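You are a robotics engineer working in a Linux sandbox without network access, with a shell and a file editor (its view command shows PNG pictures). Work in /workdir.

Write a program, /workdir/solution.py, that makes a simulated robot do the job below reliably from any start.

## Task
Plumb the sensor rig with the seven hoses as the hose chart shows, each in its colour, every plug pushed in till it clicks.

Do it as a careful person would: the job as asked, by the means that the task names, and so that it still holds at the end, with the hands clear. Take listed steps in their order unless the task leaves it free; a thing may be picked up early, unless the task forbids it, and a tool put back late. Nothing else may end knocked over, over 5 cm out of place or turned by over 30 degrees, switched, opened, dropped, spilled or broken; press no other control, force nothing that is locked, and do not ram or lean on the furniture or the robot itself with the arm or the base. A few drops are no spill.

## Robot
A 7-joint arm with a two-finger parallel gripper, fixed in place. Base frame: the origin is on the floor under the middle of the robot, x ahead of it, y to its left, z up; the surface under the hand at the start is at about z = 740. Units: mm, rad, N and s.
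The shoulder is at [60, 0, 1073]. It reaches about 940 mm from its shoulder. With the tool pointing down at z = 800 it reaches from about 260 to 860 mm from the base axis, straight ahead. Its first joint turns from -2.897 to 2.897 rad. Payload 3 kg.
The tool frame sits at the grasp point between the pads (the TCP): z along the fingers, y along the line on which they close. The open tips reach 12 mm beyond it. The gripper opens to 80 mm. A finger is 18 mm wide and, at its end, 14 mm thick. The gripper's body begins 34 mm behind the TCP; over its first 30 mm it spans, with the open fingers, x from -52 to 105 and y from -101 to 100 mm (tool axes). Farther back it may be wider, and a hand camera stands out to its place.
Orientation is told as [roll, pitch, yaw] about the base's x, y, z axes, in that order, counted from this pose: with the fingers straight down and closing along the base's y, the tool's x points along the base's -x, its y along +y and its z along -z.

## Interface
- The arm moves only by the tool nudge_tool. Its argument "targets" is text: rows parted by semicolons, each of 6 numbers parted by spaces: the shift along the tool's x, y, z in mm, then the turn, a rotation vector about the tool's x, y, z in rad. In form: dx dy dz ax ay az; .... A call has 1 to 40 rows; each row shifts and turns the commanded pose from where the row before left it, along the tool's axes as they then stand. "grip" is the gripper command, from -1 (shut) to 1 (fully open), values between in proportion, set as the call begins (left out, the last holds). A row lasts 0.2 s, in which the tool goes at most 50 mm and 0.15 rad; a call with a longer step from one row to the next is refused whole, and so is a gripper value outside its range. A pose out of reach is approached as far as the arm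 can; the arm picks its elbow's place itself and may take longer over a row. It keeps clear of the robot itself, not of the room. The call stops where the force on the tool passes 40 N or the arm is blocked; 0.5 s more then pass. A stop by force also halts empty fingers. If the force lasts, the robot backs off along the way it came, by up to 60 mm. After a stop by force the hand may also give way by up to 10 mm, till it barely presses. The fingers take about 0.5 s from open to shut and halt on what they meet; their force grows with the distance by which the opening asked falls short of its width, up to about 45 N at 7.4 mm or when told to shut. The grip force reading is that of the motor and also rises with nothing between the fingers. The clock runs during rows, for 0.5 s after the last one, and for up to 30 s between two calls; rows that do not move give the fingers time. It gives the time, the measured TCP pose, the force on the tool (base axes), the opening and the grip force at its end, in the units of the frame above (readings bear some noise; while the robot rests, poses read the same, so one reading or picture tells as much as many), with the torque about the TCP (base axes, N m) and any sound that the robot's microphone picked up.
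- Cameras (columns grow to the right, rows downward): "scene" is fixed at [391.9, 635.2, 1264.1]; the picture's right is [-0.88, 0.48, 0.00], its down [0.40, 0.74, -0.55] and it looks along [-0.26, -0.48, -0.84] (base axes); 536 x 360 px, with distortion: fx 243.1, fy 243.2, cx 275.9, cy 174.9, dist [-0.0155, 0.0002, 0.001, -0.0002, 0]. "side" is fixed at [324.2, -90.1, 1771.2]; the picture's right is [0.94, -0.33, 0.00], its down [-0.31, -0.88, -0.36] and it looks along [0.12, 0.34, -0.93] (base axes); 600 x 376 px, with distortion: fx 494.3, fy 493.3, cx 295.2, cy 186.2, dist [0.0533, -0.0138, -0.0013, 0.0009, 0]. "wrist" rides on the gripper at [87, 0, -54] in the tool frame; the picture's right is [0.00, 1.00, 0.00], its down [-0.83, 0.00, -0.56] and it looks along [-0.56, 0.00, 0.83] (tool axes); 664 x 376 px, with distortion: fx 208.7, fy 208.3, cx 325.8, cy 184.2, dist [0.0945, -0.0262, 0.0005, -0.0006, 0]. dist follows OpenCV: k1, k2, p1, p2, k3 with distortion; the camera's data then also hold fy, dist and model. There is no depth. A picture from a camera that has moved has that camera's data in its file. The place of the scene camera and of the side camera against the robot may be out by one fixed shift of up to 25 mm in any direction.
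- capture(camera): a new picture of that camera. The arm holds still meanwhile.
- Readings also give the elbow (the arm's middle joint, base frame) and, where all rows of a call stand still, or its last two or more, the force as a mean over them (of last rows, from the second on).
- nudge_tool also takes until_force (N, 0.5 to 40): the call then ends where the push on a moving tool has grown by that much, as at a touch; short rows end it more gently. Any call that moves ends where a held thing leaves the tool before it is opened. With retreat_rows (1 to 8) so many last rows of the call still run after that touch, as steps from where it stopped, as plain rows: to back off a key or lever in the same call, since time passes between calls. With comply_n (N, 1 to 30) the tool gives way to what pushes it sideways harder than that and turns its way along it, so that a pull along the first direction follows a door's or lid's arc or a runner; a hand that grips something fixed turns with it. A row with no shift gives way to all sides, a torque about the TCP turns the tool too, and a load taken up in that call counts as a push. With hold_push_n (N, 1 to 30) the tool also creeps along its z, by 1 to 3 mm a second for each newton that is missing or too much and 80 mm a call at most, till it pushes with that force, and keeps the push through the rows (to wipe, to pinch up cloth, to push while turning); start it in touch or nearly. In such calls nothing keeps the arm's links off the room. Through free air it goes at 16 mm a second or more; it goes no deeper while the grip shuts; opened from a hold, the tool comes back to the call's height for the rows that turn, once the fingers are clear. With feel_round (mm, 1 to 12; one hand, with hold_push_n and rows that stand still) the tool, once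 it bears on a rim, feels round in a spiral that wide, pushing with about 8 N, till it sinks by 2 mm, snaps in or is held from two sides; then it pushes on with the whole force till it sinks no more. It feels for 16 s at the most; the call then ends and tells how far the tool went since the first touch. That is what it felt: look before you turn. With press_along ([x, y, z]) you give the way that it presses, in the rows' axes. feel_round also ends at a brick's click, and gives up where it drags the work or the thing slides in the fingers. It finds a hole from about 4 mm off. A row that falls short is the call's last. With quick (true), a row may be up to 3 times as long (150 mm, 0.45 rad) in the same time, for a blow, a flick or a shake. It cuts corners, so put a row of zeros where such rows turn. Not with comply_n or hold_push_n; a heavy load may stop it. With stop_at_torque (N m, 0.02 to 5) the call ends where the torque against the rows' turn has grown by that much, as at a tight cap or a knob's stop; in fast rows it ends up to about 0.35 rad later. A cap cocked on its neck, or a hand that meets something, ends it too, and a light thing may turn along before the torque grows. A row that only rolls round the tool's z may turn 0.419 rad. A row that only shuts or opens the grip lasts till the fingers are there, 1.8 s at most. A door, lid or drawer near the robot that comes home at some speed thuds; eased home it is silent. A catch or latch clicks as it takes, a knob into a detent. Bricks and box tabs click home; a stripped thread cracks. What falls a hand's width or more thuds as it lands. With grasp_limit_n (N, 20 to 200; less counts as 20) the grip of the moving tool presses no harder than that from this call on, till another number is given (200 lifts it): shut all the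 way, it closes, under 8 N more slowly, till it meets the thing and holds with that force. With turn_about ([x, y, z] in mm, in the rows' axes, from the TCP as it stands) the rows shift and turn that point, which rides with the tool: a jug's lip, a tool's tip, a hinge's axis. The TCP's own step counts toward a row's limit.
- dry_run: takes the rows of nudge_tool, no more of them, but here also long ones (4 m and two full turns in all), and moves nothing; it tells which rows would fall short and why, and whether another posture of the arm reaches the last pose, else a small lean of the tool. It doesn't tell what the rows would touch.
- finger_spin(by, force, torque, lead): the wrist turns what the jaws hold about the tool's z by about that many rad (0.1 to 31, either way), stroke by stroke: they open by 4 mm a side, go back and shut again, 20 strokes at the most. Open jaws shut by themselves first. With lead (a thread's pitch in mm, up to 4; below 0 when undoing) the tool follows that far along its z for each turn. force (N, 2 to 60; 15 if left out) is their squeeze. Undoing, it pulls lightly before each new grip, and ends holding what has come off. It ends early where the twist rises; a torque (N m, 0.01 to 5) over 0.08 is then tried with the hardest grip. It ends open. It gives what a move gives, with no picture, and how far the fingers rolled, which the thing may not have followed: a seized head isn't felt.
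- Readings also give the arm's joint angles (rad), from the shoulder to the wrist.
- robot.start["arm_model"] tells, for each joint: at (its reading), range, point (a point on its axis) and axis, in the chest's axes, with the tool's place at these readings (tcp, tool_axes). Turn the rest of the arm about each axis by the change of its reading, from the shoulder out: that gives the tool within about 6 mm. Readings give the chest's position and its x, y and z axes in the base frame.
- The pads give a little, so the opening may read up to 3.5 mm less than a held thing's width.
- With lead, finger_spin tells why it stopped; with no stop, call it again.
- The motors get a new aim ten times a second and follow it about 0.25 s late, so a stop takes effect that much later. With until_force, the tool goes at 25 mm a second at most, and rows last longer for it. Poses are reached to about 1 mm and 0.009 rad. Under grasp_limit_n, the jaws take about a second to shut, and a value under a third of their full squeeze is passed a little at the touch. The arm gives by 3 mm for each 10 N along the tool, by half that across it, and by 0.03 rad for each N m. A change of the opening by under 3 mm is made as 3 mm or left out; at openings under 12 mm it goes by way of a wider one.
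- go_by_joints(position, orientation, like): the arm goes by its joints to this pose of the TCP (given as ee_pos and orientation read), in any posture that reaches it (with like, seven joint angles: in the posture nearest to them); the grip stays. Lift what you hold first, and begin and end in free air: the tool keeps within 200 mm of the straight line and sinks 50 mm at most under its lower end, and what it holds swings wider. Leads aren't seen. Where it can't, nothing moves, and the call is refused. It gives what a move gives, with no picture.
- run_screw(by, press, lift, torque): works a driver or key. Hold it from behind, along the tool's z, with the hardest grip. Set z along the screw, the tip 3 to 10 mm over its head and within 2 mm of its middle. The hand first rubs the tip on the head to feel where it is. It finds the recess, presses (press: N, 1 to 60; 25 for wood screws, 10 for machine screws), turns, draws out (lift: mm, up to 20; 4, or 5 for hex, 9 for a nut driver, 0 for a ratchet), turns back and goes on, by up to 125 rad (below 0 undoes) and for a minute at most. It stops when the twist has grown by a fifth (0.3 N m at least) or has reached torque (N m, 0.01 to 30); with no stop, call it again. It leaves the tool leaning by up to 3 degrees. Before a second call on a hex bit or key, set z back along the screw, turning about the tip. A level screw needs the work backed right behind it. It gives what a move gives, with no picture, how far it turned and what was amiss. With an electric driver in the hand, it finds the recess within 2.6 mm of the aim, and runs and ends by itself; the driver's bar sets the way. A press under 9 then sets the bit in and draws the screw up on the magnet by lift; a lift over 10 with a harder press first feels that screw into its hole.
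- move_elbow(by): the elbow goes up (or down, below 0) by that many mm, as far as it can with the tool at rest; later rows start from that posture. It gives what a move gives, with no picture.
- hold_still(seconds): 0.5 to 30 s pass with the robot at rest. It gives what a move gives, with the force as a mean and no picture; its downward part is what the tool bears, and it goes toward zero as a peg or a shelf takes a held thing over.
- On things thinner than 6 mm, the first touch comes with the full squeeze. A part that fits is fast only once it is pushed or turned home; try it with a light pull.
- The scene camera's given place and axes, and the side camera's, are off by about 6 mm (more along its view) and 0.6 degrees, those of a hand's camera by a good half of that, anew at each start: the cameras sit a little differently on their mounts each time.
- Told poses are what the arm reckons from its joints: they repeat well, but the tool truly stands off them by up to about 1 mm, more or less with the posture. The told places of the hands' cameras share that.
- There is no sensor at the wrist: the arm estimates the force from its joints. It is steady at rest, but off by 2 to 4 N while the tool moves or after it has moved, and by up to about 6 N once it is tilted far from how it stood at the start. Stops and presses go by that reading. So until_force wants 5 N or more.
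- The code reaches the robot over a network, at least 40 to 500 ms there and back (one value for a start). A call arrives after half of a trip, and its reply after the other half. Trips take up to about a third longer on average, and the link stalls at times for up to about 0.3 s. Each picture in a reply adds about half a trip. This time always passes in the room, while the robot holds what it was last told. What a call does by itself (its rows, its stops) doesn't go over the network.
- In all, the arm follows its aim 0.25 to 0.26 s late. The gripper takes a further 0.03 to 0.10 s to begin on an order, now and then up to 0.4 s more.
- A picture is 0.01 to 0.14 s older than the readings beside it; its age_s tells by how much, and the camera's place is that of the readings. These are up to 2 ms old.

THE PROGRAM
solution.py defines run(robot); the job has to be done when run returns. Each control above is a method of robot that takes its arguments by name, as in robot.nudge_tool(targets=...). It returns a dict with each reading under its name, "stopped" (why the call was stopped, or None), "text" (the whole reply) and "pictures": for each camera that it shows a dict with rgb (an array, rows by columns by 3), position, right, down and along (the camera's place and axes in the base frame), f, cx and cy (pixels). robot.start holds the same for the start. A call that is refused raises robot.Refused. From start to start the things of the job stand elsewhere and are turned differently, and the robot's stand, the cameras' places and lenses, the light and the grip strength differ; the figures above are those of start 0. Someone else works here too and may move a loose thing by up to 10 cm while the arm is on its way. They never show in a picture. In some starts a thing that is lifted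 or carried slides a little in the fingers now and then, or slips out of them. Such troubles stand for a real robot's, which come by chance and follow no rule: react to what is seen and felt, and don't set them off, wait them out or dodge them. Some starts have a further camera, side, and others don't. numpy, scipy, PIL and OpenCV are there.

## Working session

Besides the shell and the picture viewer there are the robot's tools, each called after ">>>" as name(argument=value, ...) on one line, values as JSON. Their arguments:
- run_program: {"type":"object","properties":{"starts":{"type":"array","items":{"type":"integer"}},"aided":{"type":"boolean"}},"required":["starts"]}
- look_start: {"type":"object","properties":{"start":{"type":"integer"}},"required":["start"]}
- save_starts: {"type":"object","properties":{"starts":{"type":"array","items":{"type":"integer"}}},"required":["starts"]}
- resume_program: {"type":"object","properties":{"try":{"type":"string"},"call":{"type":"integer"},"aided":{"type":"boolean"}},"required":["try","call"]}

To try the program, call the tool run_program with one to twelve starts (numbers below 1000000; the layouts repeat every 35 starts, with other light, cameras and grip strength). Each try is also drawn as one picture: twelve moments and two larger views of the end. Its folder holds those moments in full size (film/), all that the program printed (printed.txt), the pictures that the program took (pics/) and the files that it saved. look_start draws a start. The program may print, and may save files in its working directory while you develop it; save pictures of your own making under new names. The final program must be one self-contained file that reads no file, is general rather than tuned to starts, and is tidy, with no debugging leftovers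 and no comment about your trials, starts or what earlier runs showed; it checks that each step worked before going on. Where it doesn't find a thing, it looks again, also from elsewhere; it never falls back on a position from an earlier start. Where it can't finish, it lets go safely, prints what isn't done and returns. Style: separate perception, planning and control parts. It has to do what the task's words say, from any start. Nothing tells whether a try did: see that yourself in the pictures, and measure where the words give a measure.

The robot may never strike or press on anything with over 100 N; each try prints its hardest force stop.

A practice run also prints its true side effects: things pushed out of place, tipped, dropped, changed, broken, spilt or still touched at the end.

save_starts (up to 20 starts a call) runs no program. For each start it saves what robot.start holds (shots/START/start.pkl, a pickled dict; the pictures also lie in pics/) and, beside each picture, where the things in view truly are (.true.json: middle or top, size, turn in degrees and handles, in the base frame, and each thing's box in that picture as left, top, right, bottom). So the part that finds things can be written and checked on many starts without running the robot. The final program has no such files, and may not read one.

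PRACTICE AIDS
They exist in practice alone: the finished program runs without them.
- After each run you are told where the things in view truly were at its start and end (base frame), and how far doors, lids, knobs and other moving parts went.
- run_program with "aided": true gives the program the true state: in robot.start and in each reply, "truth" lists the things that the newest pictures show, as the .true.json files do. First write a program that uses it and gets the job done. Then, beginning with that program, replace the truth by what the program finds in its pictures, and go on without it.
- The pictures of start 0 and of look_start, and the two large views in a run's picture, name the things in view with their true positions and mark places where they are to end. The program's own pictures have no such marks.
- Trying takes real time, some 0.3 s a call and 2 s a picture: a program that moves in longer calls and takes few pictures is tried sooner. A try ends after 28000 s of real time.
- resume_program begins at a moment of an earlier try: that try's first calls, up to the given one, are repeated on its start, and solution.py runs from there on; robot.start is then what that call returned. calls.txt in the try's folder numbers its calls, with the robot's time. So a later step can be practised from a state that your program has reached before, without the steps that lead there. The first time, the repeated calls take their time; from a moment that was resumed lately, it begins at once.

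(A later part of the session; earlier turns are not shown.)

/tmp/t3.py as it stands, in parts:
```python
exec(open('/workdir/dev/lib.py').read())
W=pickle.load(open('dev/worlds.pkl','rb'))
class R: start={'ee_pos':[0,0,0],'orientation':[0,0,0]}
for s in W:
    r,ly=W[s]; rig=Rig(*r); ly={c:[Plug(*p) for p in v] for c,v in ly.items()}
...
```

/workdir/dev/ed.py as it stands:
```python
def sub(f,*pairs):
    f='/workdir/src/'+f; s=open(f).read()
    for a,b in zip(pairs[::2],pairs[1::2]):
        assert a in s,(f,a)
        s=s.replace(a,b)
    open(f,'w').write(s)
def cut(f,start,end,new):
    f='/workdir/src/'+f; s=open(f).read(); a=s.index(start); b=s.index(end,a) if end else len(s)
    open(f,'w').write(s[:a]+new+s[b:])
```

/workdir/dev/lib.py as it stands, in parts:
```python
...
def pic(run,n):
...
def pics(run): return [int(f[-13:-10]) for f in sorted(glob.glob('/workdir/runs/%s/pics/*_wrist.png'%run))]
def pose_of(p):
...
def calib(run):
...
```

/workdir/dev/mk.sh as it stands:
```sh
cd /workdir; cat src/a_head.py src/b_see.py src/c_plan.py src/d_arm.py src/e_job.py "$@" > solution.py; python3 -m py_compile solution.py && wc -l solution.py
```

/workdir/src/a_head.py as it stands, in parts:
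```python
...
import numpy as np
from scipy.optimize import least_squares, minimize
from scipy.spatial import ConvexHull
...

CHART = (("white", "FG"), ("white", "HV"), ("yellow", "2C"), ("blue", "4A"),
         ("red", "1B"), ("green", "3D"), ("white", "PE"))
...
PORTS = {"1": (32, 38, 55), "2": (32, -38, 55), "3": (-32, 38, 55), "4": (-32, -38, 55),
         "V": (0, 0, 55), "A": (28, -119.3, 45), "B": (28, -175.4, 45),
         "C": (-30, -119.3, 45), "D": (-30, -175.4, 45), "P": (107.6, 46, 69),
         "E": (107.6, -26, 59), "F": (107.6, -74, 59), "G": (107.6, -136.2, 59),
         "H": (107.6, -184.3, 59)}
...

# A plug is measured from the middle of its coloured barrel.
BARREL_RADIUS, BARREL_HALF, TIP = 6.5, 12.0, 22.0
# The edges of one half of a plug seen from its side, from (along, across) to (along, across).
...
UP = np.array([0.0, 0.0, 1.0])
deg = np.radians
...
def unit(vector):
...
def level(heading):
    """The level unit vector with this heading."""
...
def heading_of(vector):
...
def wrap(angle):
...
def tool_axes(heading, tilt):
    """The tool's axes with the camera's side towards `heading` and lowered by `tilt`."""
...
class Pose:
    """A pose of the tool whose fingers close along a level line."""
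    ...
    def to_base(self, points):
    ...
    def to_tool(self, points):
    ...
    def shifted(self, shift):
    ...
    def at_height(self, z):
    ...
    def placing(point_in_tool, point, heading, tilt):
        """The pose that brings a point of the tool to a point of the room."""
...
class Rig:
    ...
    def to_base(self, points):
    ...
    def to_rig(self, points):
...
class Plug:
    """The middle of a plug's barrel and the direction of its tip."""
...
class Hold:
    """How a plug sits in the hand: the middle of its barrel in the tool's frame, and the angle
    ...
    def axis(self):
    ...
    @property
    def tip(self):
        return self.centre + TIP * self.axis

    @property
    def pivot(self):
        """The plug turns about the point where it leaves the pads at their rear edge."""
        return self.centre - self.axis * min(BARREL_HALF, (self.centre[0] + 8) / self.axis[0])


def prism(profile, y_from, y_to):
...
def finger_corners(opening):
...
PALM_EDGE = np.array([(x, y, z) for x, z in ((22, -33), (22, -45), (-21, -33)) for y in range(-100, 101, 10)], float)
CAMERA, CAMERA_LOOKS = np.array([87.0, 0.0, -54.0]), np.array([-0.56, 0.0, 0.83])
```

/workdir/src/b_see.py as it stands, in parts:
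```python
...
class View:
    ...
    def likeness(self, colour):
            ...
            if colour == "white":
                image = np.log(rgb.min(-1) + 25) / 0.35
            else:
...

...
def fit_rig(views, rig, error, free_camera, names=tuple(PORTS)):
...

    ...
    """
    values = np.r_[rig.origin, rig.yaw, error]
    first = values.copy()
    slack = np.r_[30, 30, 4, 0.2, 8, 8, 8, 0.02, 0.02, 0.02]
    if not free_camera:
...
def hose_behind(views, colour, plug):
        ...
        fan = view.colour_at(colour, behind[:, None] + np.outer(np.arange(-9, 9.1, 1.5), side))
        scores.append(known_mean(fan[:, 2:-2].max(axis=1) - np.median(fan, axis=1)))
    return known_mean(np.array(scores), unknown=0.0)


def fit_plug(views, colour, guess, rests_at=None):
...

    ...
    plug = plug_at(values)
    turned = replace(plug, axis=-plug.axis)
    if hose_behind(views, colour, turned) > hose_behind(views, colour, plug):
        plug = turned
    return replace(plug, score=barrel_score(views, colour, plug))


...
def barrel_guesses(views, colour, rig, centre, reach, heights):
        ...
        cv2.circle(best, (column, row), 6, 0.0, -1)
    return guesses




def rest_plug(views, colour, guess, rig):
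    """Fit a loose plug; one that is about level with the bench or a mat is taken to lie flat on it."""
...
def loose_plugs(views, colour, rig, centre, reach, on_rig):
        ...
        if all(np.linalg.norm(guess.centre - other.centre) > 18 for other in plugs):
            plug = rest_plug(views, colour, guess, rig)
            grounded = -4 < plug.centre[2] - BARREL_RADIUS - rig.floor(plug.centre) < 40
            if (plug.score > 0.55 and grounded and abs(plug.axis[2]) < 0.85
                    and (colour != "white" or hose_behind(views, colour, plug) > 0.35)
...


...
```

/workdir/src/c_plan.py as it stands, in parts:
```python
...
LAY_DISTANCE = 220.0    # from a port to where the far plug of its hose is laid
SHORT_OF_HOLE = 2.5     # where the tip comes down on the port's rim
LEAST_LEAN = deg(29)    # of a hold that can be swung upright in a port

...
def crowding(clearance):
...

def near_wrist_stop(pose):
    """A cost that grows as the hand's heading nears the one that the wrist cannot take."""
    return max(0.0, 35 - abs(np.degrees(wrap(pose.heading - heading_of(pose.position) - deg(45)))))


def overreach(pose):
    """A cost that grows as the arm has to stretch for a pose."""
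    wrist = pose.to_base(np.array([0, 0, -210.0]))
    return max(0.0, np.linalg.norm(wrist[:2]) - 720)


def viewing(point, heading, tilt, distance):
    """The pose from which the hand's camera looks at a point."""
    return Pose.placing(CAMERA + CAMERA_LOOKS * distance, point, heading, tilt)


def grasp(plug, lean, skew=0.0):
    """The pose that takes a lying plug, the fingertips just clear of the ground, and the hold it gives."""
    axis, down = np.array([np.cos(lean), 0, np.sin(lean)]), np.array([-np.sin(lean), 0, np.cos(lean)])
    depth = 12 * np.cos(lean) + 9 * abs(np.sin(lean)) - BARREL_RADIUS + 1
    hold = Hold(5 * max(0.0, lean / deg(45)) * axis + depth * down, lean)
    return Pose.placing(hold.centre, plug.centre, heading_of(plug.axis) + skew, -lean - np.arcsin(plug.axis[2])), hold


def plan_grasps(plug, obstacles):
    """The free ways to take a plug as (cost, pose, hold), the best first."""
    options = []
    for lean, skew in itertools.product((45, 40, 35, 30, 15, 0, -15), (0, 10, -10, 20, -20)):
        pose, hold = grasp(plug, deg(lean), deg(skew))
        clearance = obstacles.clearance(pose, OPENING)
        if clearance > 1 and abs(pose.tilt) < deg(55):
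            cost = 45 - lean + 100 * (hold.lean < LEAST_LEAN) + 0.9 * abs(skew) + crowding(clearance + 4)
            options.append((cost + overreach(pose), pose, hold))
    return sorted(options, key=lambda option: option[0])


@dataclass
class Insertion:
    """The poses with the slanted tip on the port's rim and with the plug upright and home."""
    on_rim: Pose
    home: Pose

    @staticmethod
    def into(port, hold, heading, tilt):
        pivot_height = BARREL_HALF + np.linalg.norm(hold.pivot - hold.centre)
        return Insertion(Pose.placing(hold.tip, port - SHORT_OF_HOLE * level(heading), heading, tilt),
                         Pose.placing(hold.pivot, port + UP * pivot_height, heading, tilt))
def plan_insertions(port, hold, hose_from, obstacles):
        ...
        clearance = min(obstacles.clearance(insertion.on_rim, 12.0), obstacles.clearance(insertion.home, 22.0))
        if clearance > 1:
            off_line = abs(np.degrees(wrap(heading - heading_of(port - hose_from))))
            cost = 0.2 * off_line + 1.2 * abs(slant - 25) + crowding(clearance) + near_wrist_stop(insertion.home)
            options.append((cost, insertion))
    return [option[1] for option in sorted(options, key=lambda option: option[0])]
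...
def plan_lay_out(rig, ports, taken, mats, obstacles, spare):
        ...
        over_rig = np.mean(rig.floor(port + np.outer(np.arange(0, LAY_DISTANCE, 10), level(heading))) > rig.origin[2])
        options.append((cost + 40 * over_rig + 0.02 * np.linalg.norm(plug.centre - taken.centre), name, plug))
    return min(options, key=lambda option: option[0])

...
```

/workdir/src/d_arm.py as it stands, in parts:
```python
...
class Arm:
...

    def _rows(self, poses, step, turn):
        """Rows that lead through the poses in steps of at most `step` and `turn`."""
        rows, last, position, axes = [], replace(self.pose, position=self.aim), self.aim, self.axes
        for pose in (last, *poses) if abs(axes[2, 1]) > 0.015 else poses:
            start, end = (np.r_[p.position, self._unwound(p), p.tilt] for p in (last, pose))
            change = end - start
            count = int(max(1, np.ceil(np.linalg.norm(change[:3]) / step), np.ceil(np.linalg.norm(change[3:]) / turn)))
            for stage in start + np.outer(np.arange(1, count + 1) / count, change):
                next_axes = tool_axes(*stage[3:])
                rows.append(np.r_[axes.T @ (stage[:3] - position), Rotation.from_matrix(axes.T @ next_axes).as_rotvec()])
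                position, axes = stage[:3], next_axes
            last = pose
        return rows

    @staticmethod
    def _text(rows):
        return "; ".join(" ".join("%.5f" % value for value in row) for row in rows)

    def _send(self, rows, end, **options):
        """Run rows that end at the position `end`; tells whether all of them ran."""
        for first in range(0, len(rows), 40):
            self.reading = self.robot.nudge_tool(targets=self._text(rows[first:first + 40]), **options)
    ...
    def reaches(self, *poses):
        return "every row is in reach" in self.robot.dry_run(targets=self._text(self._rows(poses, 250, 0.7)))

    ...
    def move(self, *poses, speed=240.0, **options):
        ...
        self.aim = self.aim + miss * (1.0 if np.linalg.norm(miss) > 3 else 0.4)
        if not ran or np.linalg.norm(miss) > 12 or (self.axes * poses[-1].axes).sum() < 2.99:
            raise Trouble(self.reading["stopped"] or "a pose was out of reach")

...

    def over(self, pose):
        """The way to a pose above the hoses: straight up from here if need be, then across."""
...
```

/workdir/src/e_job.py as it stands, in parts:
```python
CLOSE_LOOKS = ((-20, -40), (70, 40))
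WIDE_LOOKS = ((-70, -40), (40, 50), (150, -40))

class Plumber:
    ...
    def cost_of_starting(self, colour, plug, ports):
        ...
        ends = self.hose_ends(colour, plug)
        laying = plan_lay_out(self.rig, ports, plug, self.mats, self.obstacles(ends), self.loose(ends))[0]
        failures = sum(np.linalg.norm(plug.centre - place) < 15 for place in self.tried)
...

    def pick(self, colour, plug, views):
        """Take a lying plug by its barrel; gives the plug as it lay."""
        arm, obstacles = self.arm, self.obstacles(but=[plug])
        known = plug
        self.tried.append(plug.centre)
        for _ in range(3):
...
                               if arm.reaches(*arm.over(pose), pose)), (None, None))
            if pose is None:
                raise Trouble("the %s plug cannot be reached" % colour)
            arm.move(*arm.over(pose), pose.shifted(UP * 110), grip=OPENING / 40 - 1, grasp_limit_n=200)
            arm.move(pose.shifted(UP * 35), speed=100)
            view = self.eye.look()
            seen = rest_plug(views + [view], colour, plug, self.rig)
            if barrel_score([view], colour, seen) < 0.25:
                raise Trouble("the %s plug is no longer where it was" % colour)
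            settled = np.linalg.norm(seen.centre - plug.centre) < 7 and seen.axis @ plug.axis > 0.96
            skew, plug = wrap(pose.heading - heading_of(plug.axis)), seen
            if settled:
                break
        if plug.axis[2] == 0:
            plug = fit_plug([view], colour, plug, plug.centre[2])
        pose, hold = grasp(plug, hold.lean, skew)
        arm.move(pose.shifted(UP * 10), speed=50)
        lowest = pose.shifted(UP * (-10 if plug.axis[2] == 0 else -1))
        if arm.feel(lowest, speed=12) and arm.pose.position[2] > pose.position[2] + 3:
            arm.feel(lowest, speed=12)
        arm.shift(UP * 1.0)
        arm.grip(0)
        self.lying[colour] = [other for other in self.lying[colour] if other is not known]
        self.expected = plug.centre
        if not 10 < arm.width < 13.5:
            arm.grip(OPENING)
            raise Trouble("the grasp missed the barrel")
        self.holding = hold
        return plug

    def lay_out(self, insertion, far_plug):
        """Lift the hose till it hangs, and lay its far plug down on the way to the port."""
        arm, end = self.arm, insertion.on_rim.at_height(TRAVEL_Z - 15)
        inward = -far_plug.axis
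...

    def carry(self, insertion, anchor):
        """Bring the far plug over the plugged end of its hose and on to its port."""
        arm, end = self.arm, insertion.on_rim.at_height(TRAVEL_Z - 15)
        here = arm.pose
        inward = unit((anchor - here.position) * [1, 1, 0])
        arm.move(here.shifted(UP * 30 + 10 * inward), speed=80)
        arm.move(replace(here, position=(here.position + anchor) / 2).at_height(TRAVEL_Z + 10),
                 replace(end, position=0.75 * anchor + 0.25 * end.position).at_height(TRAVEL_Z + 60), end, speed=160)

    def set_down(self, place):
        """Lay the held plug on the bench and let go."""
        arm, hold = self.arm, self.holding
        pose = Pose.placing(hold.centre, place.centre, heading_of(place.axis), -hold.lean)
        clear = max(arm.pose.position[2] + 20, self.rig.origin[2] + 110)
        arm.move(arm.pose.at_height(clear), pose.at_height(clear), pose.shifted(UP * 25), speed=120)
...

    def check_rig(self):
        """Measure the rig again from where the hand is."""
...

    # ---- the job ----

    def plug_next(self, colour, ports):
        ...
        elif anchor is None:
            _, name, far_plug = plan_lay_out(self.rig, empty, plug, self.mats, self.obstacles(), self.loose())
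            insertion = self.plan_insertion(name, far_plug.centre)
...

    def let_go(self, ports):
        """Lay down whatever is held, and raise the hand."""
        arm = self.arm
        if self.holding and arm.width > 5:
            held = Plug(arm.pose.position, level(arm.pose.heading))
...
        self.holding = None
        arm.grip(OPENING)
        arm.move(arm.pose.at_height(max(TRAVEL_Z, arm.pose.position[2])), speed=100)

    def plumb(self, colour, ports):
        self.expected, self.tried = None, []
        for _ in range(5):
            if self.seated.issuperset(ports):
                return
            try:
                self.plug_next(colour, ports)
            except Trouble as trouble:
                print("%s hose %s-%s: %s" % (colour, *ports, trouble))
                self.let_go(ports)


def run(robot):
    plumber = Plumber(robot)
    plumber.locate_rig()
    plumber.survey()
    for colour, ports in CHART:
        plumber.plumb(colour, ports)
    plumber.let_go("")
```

```bash
cd /workdir; cat > /tmp/e2.py <<'EOF'
exec(open('/workdir/dev/ed.py').read())
sub('a_head.py','from scipy.optimize import least_squares, minimize','from scipy.optimize import brentq, least_squares, minimize',
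'''("white", "HV"), ("yellow", "2C"), ("blue", "4A"),''','''("white", "HV"), ("blue", "4A"), ("yellow", "2C"),''',
'''# A plug is measured from the middle of its coloured barrel.
BARREL_RADIUS, BARREL_HALF, TIP = 6.5, 12.0, 22.0''','''# A plug is measured from the middle of its coloured barrel; its tip ends in a ball.
BARREL_RADIUS, BARREL_HALF, TIP, BALL = 6.5, 12.0, 22.0, 2.6''',
'''    def tip(self):
        return self.centre + TIP * self.axis
''','''    def ball(self):
        return self.centre + (TIP - BALL) * self.axis
''',
'''self.axis[0])

''','''max(0.05, self.axis[0]))

    def turned_to(self, ball):
        """The hold after the plug has turned between the pads till its tip is at this point."""
        way = ball - self.pivot
        turned = Hold(np.zeros(3), np.arctan2(way[2], way[0]))
        return replace(turned, centre=ball - turned.ball)

''',
'''CAMERA, CAMERA_LOOKS''','''SHOULDER = np.array([60.0, 0.0, 1073.0])
CAMERA, CAMERA_LOOKS''')
sub('b_see.py','''    values = np.r_[rig.origin, rig.yaw, error]
    first = values.copy()
    slack = np.r_[30, 30, 4, 0.2, 8, 8, 8, 0.02, 0.02, 0.02]''','''    values = np.r_[rig.origin, rig.yaw, error]
    first = values.copy()
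    slack = np.r_[30, 30, 0.15, 0.2, 8, 8, 8, 0.02, 0.02, 0.02]''',
'''                image = np.log(rgb.min(-1) + 25) / 0.35''','''                image = np.log(rgb.min(-1) + 25) / 0.35''',
'''    turned = replace(plug, axis=-plug.axis)
    if hose_behind(views, colour, turned) > hose_behind(views, colour, plug):
        plug = turned
''','',
'''    return guesses




''','''    return guesses


''',
'''            plug = rest_plug(views, colour, guess, rig)
''','''            plug = rest_plug(views, colour, guess, rig)
            plug = max(plug, replace(plug, axis=-plug.axis), key=lambda facing: hose_behind(views, colour, facing))
''',
'''        scores.append(known_mean(fan[:, 2:-2].max(axis=1) - np.median(fan, axis=1)))''',
'''        middle = fan[:, 2:-2].argmax(axis=1) + 2
        rows = np.arange(len(fan))
        flanks = np.maximum(*(fan[rows, (middle + step).clip(0, 12)] for step in (-3, 3)))
        scores.append(known_mean(fan[rows, middle] - flanks))''')
sub('b_see.py','''        middle = fan[:, 2:-2].argmax(axis=1) + 2
        rows = np.arange(len(fan))
        flanks = np.maximum(*(fan[rows, (middle + step).clip(0, 12)] for step in (-3, 3)))
        scores.append(known_mean(fan[rows, middle] - flanks))''','''        scores.append(known_mean(fan[:, 2:-2].max(axis=1) - np.median(fan, axis=1)))''')
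cut('c_plan.py','def near_wrist_stop','def viewing(','''def near_wrist_stop(pose):
    """A cost that grows as the hand's heading nears the one that the wrist cannot take."""
    return max(0.0, 35 - abs(np.degrees(wrap(pose.heading - heading_of(pose.position) - deg(45)))))


def unwound(pose):
    """A pose's heading, counted so that turning between two of them avoids the wrist's stop."""
    middle = heading_of(pose.position) + deg(225)
    return middle + wrap(pose.heading - middle)


def stretch(position, axes):
    """How far the wrist is from the shoulder with the tool at this place."""
    way = position - 207 * axes[:, 2] - SHOULDER
    along = way @ axes[:, 2]
    return np.hypot(along, np.sqrt(max(0.0, way @ way - along ** 2)) - 88)


def overreach(pose):
    """A cost that grows as the arm has to stretch for a pose."""
    length = stretch(pose.position, pose.axes)
    return 0.5 * max(0.0, length - 650) + 5 * max(0.0, length - FULL_STRETCH)


def leaned_into_reach(position, axes):
    """The tool's axes, leaned away from the shoulder as far as it takes to reach a place."""
    if stretch(position, axes) <= FULL_STRETCH + 5:
        return axes
    outward = unit(position - SHOULDER)
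    hinge, most = unit(np.cross(axes[:, 2], outward)), max(0.0, np.arccos(axes[:, 2] @ outward) - deg(25))

    def leaned(angle):
        return Rotation.from_rotvec(angle * hinge).as_matrix() @ axes

    def excess(angle):
        return stretch(position, leaned(angle)) - FULL_STRETCH - 5

    return leaned(most if excess(most) > 0 else brentq(excess, 0, most))


''')
sub('c_plan.py','SHORT_OF_HOLE = 2.5     # where the tip comes down on the port\'s rim\n','FULL_STRETCH = 700.0    # from the shoulder to the wrist\n',
'''        if clearance > 1 and abs(pose.tilt) < deg(55):''','''        if clearance > 1 and abs(pose.tilt) < deg(55) and stretch(pose.position, pose.axes) < FULL_STRETCH - 3:''',
'''Pose.placing(hold.tip, port - SHORT_OF_HOLE * level(heading), heading, tilt)''','''Pose.placing(hold.ball, port + UP * BALL, heading, tilt)''',
'''        if clearance > 1:
            off_line = abs(np.degrees(wrap(heading - heading_of(port - hose_from))))
            cost = 0.2 * off_line + 1.2 * abs(slant - 25) + crowding(clearance) + near_wrist_stop(insertion.home)
''','''        if clearance > 1 and stretch(insertion.home.position, insertion.home.axes) < FULL_STRETCH - 8:
            off_line = abs(np.degrees(wrap(heading - heading_of(port - hose_from))))
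            cost = 0.2 * off_line + 1.2 * abs(slant - 25) + crowding(clearance) + near_wrist_stop(insertion.home)
''',
'''        options.append((cost + 40 * over_rig + 0.02 * np.linalg.norm(plug.centre - taken.centre), name, plug))
''','''        other = rig.port(ports.replace(name, ""))
        twist = abs(unwound(Pose(other, heading_of(other - port), 0)) - unwound(Pose(plug.centre, heading, 0)))
        effort = 40 * over_rig + 12 * twist + 0.02 * np.linalg.norm(plug.centre - taken.centre)
        options.append((cost + effort, name, plug))
''')
cut('d_arm.py','    @staticmethod\n    def _unwound','    @staticmethod\n    def _text','''    def _rows(self, poses, step, turn):
        """Rows that lead through the poses in steps of at most `step` and `turn`."""
        here = self.pose
        wound = heading_of(here.position) + np.pi - self.reading["joint angles"][6]
        rows, position, axes = [], self.aim, self.axes
        start = np.r_[position, wound + wrap(here.heading - wound), here.tilt]
        for pose in poses:
            change = np.r_[pose.position, unwound(pose), pose.tilt] - start
            count = int(max(1, np.ceil(np.linalg.norm(change[:3]) / step), np.ceil(np.linalg.norm(change[3:]) / turn)))
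            for stage in start + np.outer(np.arange(1, count + 1) / count, change):
                way = stage[:3] - position
                twist = Rotation.from_matrix(axes.T @ leaned_into_reach(stage[:3], tool_axes(*stage[3:]))).as_rotvec()
                parts = int(np.linalg.norm(twist) / (1.05 * turn)) + 1
                for _ in range(parts):
                    rows.append(np.r_[axes.T @ way, twist] / parts)
                    axes = axes @ Rotation.from_rotvec(twist / parts).as_matrix()
                position = stage[:3]
            start = start + change
        return rows

''')
sub('d_arm.py','''        return "every row is in reach" in self.robot.dry_run(targets=self._text(self._rows(poses, 250, 0.7)))''',
'''        if stretch(poses[-1].position, poses[-1].axes) > FULL_STRETCH + 5:
            return False
        return "every row is in reach" in self.robot.dry_run(targets=self._text(self._rows(poses, 250, 0.7)[:40]))''',
'''        if not ran or np.linalg.norm(miss) > 12 or (self.axes * poses[-1].axes).sum() < 2.99:
''','''        wanted = leaned_into_reach(poses[-1].position, poses[-1].axes)
        if not ran or np.linalg.norm(miss) > 12 or (self.axes * wanted).sum() < 2.98:
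''',
'''    def over(self, pose):''','''    def unfold(self):
        """Bring the arm by its joints back into an easy posture, high over the bench."""
        bearing = heading_of(self.pose.position)
        posture = [bearing, -0.25, 0.0, 2.4, 0.0, 1.0, -0.8]
        self.reading = self.robot.go_by_joints(position=(450 * level(bearing) + UP * HANGING_Z).tolist(),
                                               orientation=[0.0, 0.0, float(wrap(bearing + 0.8))], like=posture)
        self.aim = self.pose.position

    def over(self, pose):''')
cut('e_job.py','    def pick(','    def lay_out','''    def pick(self, colour, plug, views):
        """Take a lying plug by its barrel; gives the plug as it lay."""
        arm, obstacles = self.arm, self.obstacles(but=[plug])
        known = plug
        self.tried.append(plug.centre)
        for _ in range(3):
            pose, hold = next(((pose, hold) for _, pose, hold in plan_grasps(plug, obstacles)[:12]
                               if arm.reaches(*arm.over(pose), pose)), (None, None))
            if pose is None:
                raise Trouble("the %s plug cannot be reached" % colour)
            arm.move(*arm.over(pose), pose.shifted(UP * 110), grip=OPENING / 40 - 1, grasp_limit_n=200)
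            arm.move(pose.shifted(UP * 38 - 6 * level(pose.heading)), speed=100)
            view = self.eye.look()
            seen = rest_plug(views + [view], colour, plug, self.rig)
            if seen.axis[2] == 0:
                seen = fit_plug([view], colour, seen, seen.centre[2])
            if outline_match([view], colour, seen, 1.2) < 0.2:
                raise Trouble("the %s plug is no longer where it was" % colour)
            settled = np.linalg.norm(seen.centre - plug.centre) < 9 and seen.axis @ plug.axis > 0.96
            skew, plug = wrap(pose.heading - heading_of(plug.axis)), seen
            if settled:
                break
        else:
            raise Trouble("the %s plug was not made out" % colour)
        pose, hold = grasp(plug, hold.lean, skew)
        arm.move(pose.shifted(UP * 30), pose.shifted(UP * 8), speed=50)
        lowest = pose.shifted(UP * (-10 if plug.axis[2] == 0 else -1))
        if arm.feel(lowest, speed=12) and arm.pose.position[2] > pose.position[2] + 3:
            arm.feel(lowest, speed=12)
        arm.shift(UP * 1.0)
        arm.grip(0)
        self.lying[colour] = [other for other in self.lying[colour] if other is not known]
        self.expected = plug.centre
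        if not 10 < arm.width < 13.5:
            arm.grip(OPENING)
            raise Trouble("the grasp missed the barrel")
        self.holding = hold
        return plug

''')
cut('e_job.py','    def carry(','    def set_down','''    def carry(self, insertion, anchor):
        """Swing the far plug round the plugged end of its hose, which trails behind the hand, and on to its port."""
        arm, end = self.arm, insertion.on_rim.at_height(TRAVEL_Z - 15)
        here = arm.pose
        outset, target = ((pose.position - anchor) * [1, 1, 0] for pose in (here, end))
        turn = unwound(end) - unwound(here)
        swing = turn + wrap(heading_of(target) - heading_of(outset) - turn)
        arm.move(here.shifted(UP * 30 - 10 * unit(outset)), speed=80)
        arm.move(*[Pose(anchor + radius * level(heading_of(outset) + part * swing), unwound(here) + part * turn,
                        here.tilt + part * (end.tilt - here.tilt)).at_height(TRAVEL_Z + rise)
                   for part, radius, rise in ((0.0, 140, 10), (0.25, 80, 70), (0.5, 60, 90), (0.75, 70, 75),
                                              (1.0, min(140, np.linalg.norm(target)), 20))], end, speed=160)

''')
cut('e_job.py','    def check_rig','    # ---- the job ----','''    def empty_ports(self):
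        return [name for name in PORTS if name not in self.seated]

    def check_rig(self):
        """See from where the hand is whether the rig has been shifted."""
        rig, _, agreeing = fit_rig([self.eye.look()], self.rig, self.eye.error, False, self.empty_ports())
        if agreeing >= 2 and np.linalg.norm(rig.origin - self.rig.origin) > 4:
            self.rig = rig

    def sight(self, name, facing):
        """Hover over a port and look at it and at the held plug; gives the port and the camera's place in the tool."""
        arm, port, hold = self.arm, self.rig.port(name), self.holding
        arm.move(Pose.placing(hold.ball, port + UP * 15, *facing), speed=70)
        if arm.width < 9:
            raise Trouble("the plug has slipped out")
        view, pose = self.eye.look(mask_hand=False), arm.pose
        plug = fit_held(view, Plug(pose.to_base(hold.centre), pose.axes @ hold.axis), pose.axes[:, 1])
        score, seen = match_port(view, port, 6.0)
        if plug.score > 0.42:
            self.holding = replace(hold, centre=pose.to_tool(plug.centre))
        return seen if score > 0.7 else port, pose.to_tool(view.position)

    def touch(self, hold, point, facing, above, below):
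        """Lower the plug's tip onto a point; gives how far it sank below it, None if it met nothing."""
        arm, pose = self.arm, Pose.placing(hold.ball, point + UP * BALL, *facing)
        start = pose.shifted(UP * above)
        arm.move(arm.pose.at_height(max(start.position[2], arm.pose.position[2] + 2)), start, speed=25)
        arm.move(start)
        if arm.feel(pose.shifted(UP * -below), speed=5, force=6):
            return pose.position[2] - arm.pose.position[2]
        return None

    def gauge_tip(self, port, camera, facing, side):
        """The camera tells only on which ray the tip lies; a touch on the cap beside the hole tells where on it."""
        ray = unit(self.holding.ball - camera)
        sinking = -(tool_axes(*facing) @ ray)[2]
        for along in (0, 9, -9):
            guess = self.holding.turned_to(self.holding.ball + along * ray)
            depth = self.touch(guess, port + side * 4.8 * level(facing[0] + np.pi / 2), facing, 8, 5)
            if depth is not None:
                self.holding = guess.turned_to(guess.ball - ray * depth / sinking)
                return True
            self.arm.shift(UP * 9, UP * 9)
        return False

    def find_hole(self, port, facing):
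        """Dab the tip round the middle of a port till it sinks into the hole."""
        for ahead, left in HOLE_SEARCH:
            point = port + ahead * level(facing[0]) + left * level(facing[0] + np.pi / 2)
            depth = self.touch(self.holding, point, facing, 2.5, 5)
            if depth is None or depth > 1.8:
                return True
        return False

    def swing_upright(self, facing):
        """With the tip in the hole and a light grip, move the hand over it."""
        arm, hold = self.arm, self.holding
        way = tool_axes(*facing) @ (hold.ball - hold.pivot) * [1, 1, 0] * 1.08
        arm.shift(rest=1, grip=-1, grasp_limit_n=20)
        arm.shift(*[way / 12 - UP * 0.1] * 12)
        arm.shift(rest=1, grip=-1, grasp_limit_n=200)
        self.holding = hold.turned_to(hold.pivot + tool_axes(*facing).T @ -UP * np.linalg.norm(hold.ball - hold.pivot))

    def push_home(self, port, facing):
        """Push the upright plug down, rocking it more and more if it sticks; tells if it clicked."""
        arm, leaning = self.arm, np.zeros(3)
        lowest = Insertion.into(port, self.holding, *facing).home.position[2] - 5
        arm.clicked = False
        arm.shift(*[UP * -1.25] * 4)
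        for turn in range(16):
            if arm.clicked or arm.pose.position[2] < lowest:
                break
            wanted = deg(min(4.0, 0.7 * turn)) * level(facing[0] + turn * np.pi / 2)
            if not arm.rock(wanted - leaning, port, UP * -np.clip(0.3 * (23 + 0.6 * turn - arm.force[2]), 0, 3)):
                break
            leaning = wanted
        return arm.clicked

    def insert(self, name, insertion):
        arm, facing = self.arm, (insertion.home.heading, insertion.home.tilt)
        self.check_rig()
        for side in (1, -1, 1):
            port, camera = self.sight(name, facing)
            if self.gauge_tip(port, camera, facing, side) and self.find_hole(port, facing):
                self.swing_upright(facing)
                if self.push_home(port, facing):
                    break
            arm.shift(*[UP * 5] * 4)
        else:
            raise Trouble("the plug did not click into port %s" % name)
        self.seated.add(name)
        self.holding = None
        arm.shift(UP * 0.15 * arm.force[2], UP * 0.15 * arm.force[2])
        arm.grip(22)
        arm.move(arm.pose.shifted(UP * 40), speed=70)

''')
sub('e_job.py','''WIDE_LOOKS = ''','''HOLE_SEARCH = ((0.4, 0), (2, 0), (-1.3, 0), (0.4, 1.4), (0.4, -1.4), (2.5, 1.2), (2.5, -1.2), (-1.8, -1.2), (-1.8, 1.2))
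WIDE_LOOKS = ''',
'''plan_lay_out(self.rig, empty, plug''','''plan_lay_out(self.rig, ports, plug''')
cut('e_job.py','    def let_go','def run(','''    def let_go(self, ports):
        """Lay down whatever is held, and raise the hand."""
        arm = self.arm
        try:
            if self.holding and arm.width > 5:
                held = Plug(arm.pose.position, level(arm.pose.heading))
                self.set_down(plan_set_down(held, self.anchor(ports), self.mats, self.obstacles(), self.loose()))
            arm.grip(OPENING)
            arm.move(arm.pose.at_height(max(TRAVEL_Z, arm.pose.position[2])), speed=100)
        except Trouble:
            arm.grip(OPENING)
            arm.shift(*[UP * 20] * 3)
            arm.unfold()
        self.holding = None

    def plumb(self, colour, ports):
        self.expected, self.tried = None, []
        for _ in range(6):
            if self.seated.issuperset(ports):
                return
            try:
                self.plug_next(colour, ports)
            except Trouble as trouble:
                print("%s hose %s-%s: %s" % (colour, *ports, trouble))
                self.let_go(ports)


''')
EOF
python3 /tmp/e2.py
cat > src/x_log.py <<'EOF'


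# ---- development log ----
import functools, traceback, pickle, time as _t
_LOG=open('log.txt','w'); _S={'cap':1500}
np.set_printoptions(precision=1,suppress=True,linewidth=220)
def L(*a):
    _LOG.write('%6.1f '%_S['p'].arm.reading['time_s']+' '.join(str(x) for x in a)+'\n'); _LOG.flush()
def _f(x):
    p=_S['p']; r=p.rig
    if isinstance(x,Plug): return 'Plug(%s h%.0f r%.0f s%.2f)'%(r.to_rig(x.centre).round().astype(int),np.degrees(wrap(heading_of(x.axis)-r.yaw))%360,np.degrees(np.arcsin(x.axis[2])),x.score)
    if isinstance(x,Pose): return 'Pose(%s h%.0f t%.0f)'%(r.to_rig(x.position).round().astype(int),np.degrees(x.heading-r.yaw)%360,np.degrees(x.tilt))
    if isinstance(x,Insertion): return 'Ins(%s)'%_f(x.on_rim)
    if isinstance(x,Hold): return 'Hold(%s %.0f)'%(x.centre,np.degrees(x.lean))
    if isinstance(x,(list,tuple)): return '['+' '.join(_f(y) for y in x)+']'
    if isinstance(x,(View,Plumber,Obstacles,Mats,Rig,Arm,Eye)): return '.'
    if isinstance(x,float): return '%.2f'%x
    return str(x)
def _truth(point):
    T=[t for t in _S['p'].arm.reading.get('truth') or [] if 'plug' in t['name']]
    return min(T,key=lambda t:np.linalg.norm(t['centre']-point),default=None)
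def _save(tag,a):
    p=_S['p']; enc=lambda x:(type(x).__name__,{k:enc(v) for k,v in vars(x).items()}) if isinstance(x,(Plug,Pose,Hold,Rig,Mats,Insertion)) else [enc(y) for y in x] if isinstance(x,list) else {k:enc(v) for k,v in x.items()} if isinstance(x,dict) else x
    st={k:enc(v) for k,v in vars(p).items() if k not in('arm','eye')}
    pickle.dump({'st':st,'error':p.eye.error,'gains':p.eye.gains,'aim':p.arm.aim,'args':enc(list(a))},open('state_%04d_%s.pkl'%(_S['n'],tag),'wb'))
def _wrap(owner,name,args=False,save=False):
    fn=owner[name] if isinstance(owner,dict) else getattr(owner,name)
    @functools.wraps(fn)
    def w(*a,**k):
        if save: _save(name,a[1:]); L('>>',name,_f(a[1:]),'call',_S['n'])
        try: r=fn(*a,**k)
        except Trouble as e: L(name,'TROUBLE',e,_f(_S['p'].arm.pose)); raise
        if not save: L(name,_f(a) if args else '','->',_f(r))
        return r
    if isinstance(owner,dict): owner[name]=w
    else: setattr(owner,name,w)
for n in ('loose_plugs','plan_set_down'): _wrap(globals(),n)
for n in ('pick','set_down'): _wrap(Plumber,n)
for n in ('insert','plug_next','lay_out','carry'): _wrap(Plumber,n,True,True)
_wrap(Arm,'unfold')
_fh=fit_held
def fit_held(view,plug,across):
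    r=_fh(view,plug,across); d=r.centre-plug.centre; _S['view']=view
    _S['held']='slide %.1f y %.1f score %.2f'%(d@plug.axis,d@across,r.score); return r
_om=outline_match
_sight=Plumber.sight
def _sg(s,name,facing):
    r=_sight(s,name,facing); P=s.rig.port(name); sc,seen=match_port(_S['view'],P,6.); _S['P']=P; _S['B']=tool_axes(facing[0],0)*[1,-1,-1]; _S['t']=[]
    L('sight',_S['held'],'port %.2f'%sc,(seen-P)@_S['B'],'pic',_S['k']); return r
Plumber.sight=_sg
def _state():
    p=_S['p']; pose=p.arm.pose; t=_truth(pose.position); B=_S['B']; x='ball %s'%((pose.to_base(p.holding.ball)-_S['P'])@B)
    if t and np.linalg.norm(t['centre']-pose.position)<40: x+=' true %s hand %s tilt %s'%((t['centre']-_S['P'])@B,pose.to_tool(np.array(t['centre'])),t['tilt'])
    return x+' F %s'%(p.arm.force@B)
_touch=Plumber.touch
def _tc(s,*a):
    r=_touch(s,*a); _S['t'].append('-' if r is None else '%.1f'%r); return r
Plumber.touch=_tc
def _after(name):
    fn=getattr(Plumber,name)
    def w(s,*a):
        _S['quiet']=[]
        try: r=fn(s,*a)
        finally: q=_S['quiet']; _S['quiet']=None
        L('  ',name,r,' '.join(_S['t']),_f(s.holding) if name=='gauge_tip' else '',_state(),' '.join(q) if name=='push_home' else ''); _S['t']=[]; return r
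    setattr(Plumber,name,w)
for n in ('gauge_tip','find_hole','swing_upright','push_home'): _after(n)
_cr=Plumber.check_rig
def _check(s,*a):
    o=s.rig; r=_cr(s,*a)
    if s.rig is not o: L('rig moved',s.rig.origin-o.origin,'%.2f'%np.degrees(s.rig.yaw-o.yaw))
    return r
Plumber.check_rig=_check
class _Cap(BaseException): pass
class _R:
    def __init__(s,r): s.r=r; s.start=r.start; s.Refused=r.Refused; _S.setdefault('n',0)
    def __getattr__(s,n):
        fn=getattr(s.r,n)
        def w(**k):
            r=fn(**k); _S['n']+=1; p=_S['p']
            if n=='dry_run' and 'every row is in reach' not in r: L('   dry no',r['text'][:200].replace('\n',' '))
            if n=='capture': _S['k']=_S.get('k',0)+1; L('   pic',_S['k'])
            if n=='nudge_tool':
                p.arm.reading=r
                if r['time_s']>_S['cap']: raise _Cap
                if _S.get('quiet') is not None: _S['quiet'].append('%.0f@%.0f'%(r['force'][2],r['ee_pos'][2]-_S['P'][2]))
                elif (r['stopped'] and 'as much as was asked' not in r['stopped']) or r.get('heard') or np.linalg.norm(r['force'])>12: L('     #%d'%_S['n'],_f(p.arm.pose) if p.rig else '','F',r['force'],r['grip_width'],r.get('heard',''),(r['stopped'] or '')[:110])
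            return r
        return w
_init=Plumber.__init__
def _i(s,robot): _init(s,robot); _S['p']=s
Plumber.__init__=_i
_run=run
def run(robot):
    try: _run(_R(robot))
    except (Exception,_Cap): L(traceback.format_exc()); print(traceback.format_exc()[-100:])
    print('seated',''.join(sorted(_S['p'].seated)))
EOF
sh dev/mk.sh src/x_log.py; sed -i 's/^for s in W:/for s in (10,12,22):/' /tmp/t3.py; python3 /tmp/t3.py
python3 - <<'EOF'
exec(open('/workdir/dev/lib.py').read())
for r in ('015_start0','015_start5','015_start12','015_start19'):
    rig,e,g=calib(r); print(rig.origin,e[:3],np.degrees(e[3:]))
for run,k in [('015_start0',13),('015_start0',16),('015_start0',19),('015_start12',13),('015_start19',13),('015_start5',38),('015_start5',41),('015_start5',44)]:
    rig,e,g=calib(run); V=[]
    for j in (k-2,k-1,k):
        p=pic(run,pics(run)[j]); pose=pose_of(p); V.append(View(p,e,g,[pose.to_base(c) for c in finger_corners(27)+[PALM_EDGE]]))
    c=pose.position-UP*45; P=loose_plugs(V[:2],'white',rig,c,60,False)
    if not P: print(run,k,'none'); continue
    pl=min(P,key=lambda q:np.linalg.norm(q.centre-c)); s=rest_plug(V,'white',pl,rig); s2=fit_plug(V[2:],'white',s,s.centre[2])
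    print(run,k,s.centre-pl.centre,s2.centre-pl.centre,'%.0f'%np.degrees(np.arccos(s2.axis@pl.axis)),'%.2f'%outline_match(V[2:],'white',s2,1.2),'off: %.2f'%outline_match(V[2:],'white',fit_plug(V[2:],'white',replace(s,centre=s.centre+50*s.axis),s.centre[2]),1.2))
EOF
```

```text
1354 solution.py
10 G f8 g10 h247 c60 | H f-83 g0 h214 c31 | A f90 g6 h244 c56 | C f-91 g0 h259 c72 | 1 f-20 g0 h121 c47 | 3 f162 g0 h103 c53 | P f137 g15 h130 c54 1.1
12 G f-19 g35 h241 c60 | H f-110 g12 h214 c31 | A f63 g8 h235 c55 | C f-80 g0 h250 c72 | 1 f-9 g0 h115 c48 | 3 f135 g0 h97 c53 | P f72 g157 h130 c54 1.1
22 G f-22 g45 h242 c61 | H f-109 g13 h224 c38 | A f122 g3 h248 c56 | C f-41 g0 h260 c74 | 1 f24 g0 h101 c49 | 3 f153 g7 h86 c55 | E f-195 g0 h65 c56 0.5
[478.  223.9 739.1] [ 4.4  0.2 -2.1] [-0.   0.3 -0.6]
[ 451.8 -101.3  740.1] [-2.8  0.6 -0.3] [ 0.2  0.4 -0.5]
[527.8 224.1 740.2] [-1.3  1.1  3.7] [0.2 0.2 0.4]
[514.7 331.4 739.9] [ 0.2  3.6 -4.6] [-0.1  0.1 -0.1]
015_start0 13 [ 0.2 -0.3  0. ] [ 0.  -1.2  0. ] 4 1.50 off: 0.13
015_start0 16 [ 0.3 -0.8  0. ] [ 0.5 -1.5  0. ] 1 1.50 off: 0.13
015_start0 19 [ 0.3 -0.3  0. ] [ 0.9 -0.6  0. ] 2 1.50 off: 0.13
015_start12 13 [ 0.3 -0.2  0. ] [ 0.5 -0.6  0. ] 3 1.36 off: 0.12
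015_start19 13 [0.4 0.2 0. ] [0.6 0.3 0. ] 2 1.45 off: 0.44
015_start5 38 [-0.6  0.7  0. ] [-3.6  1.5  0. ] 1 0.96 off: 0.07
015_start5 41 [0.1 0.  0. ] [ 0.4 -0.7  0. ] 3 1.29 off: 0.29
015_start5 44 [-0.   0.5  0. ] [-1.9  1.2  0. ] 2 0.94 off: 0.07
```

```bash
cd /workdir; sed -i 's/seen, 1.2) < 0.2:/seen, 1.2) < 0.35:/' src/e_job.py; sed -i "s/_S={'cap':1500}/_S={'cap':1100}/" src/x_log.py; sh dev/mk.sh src/x_log.py
```

```text
1354 solution.py
```

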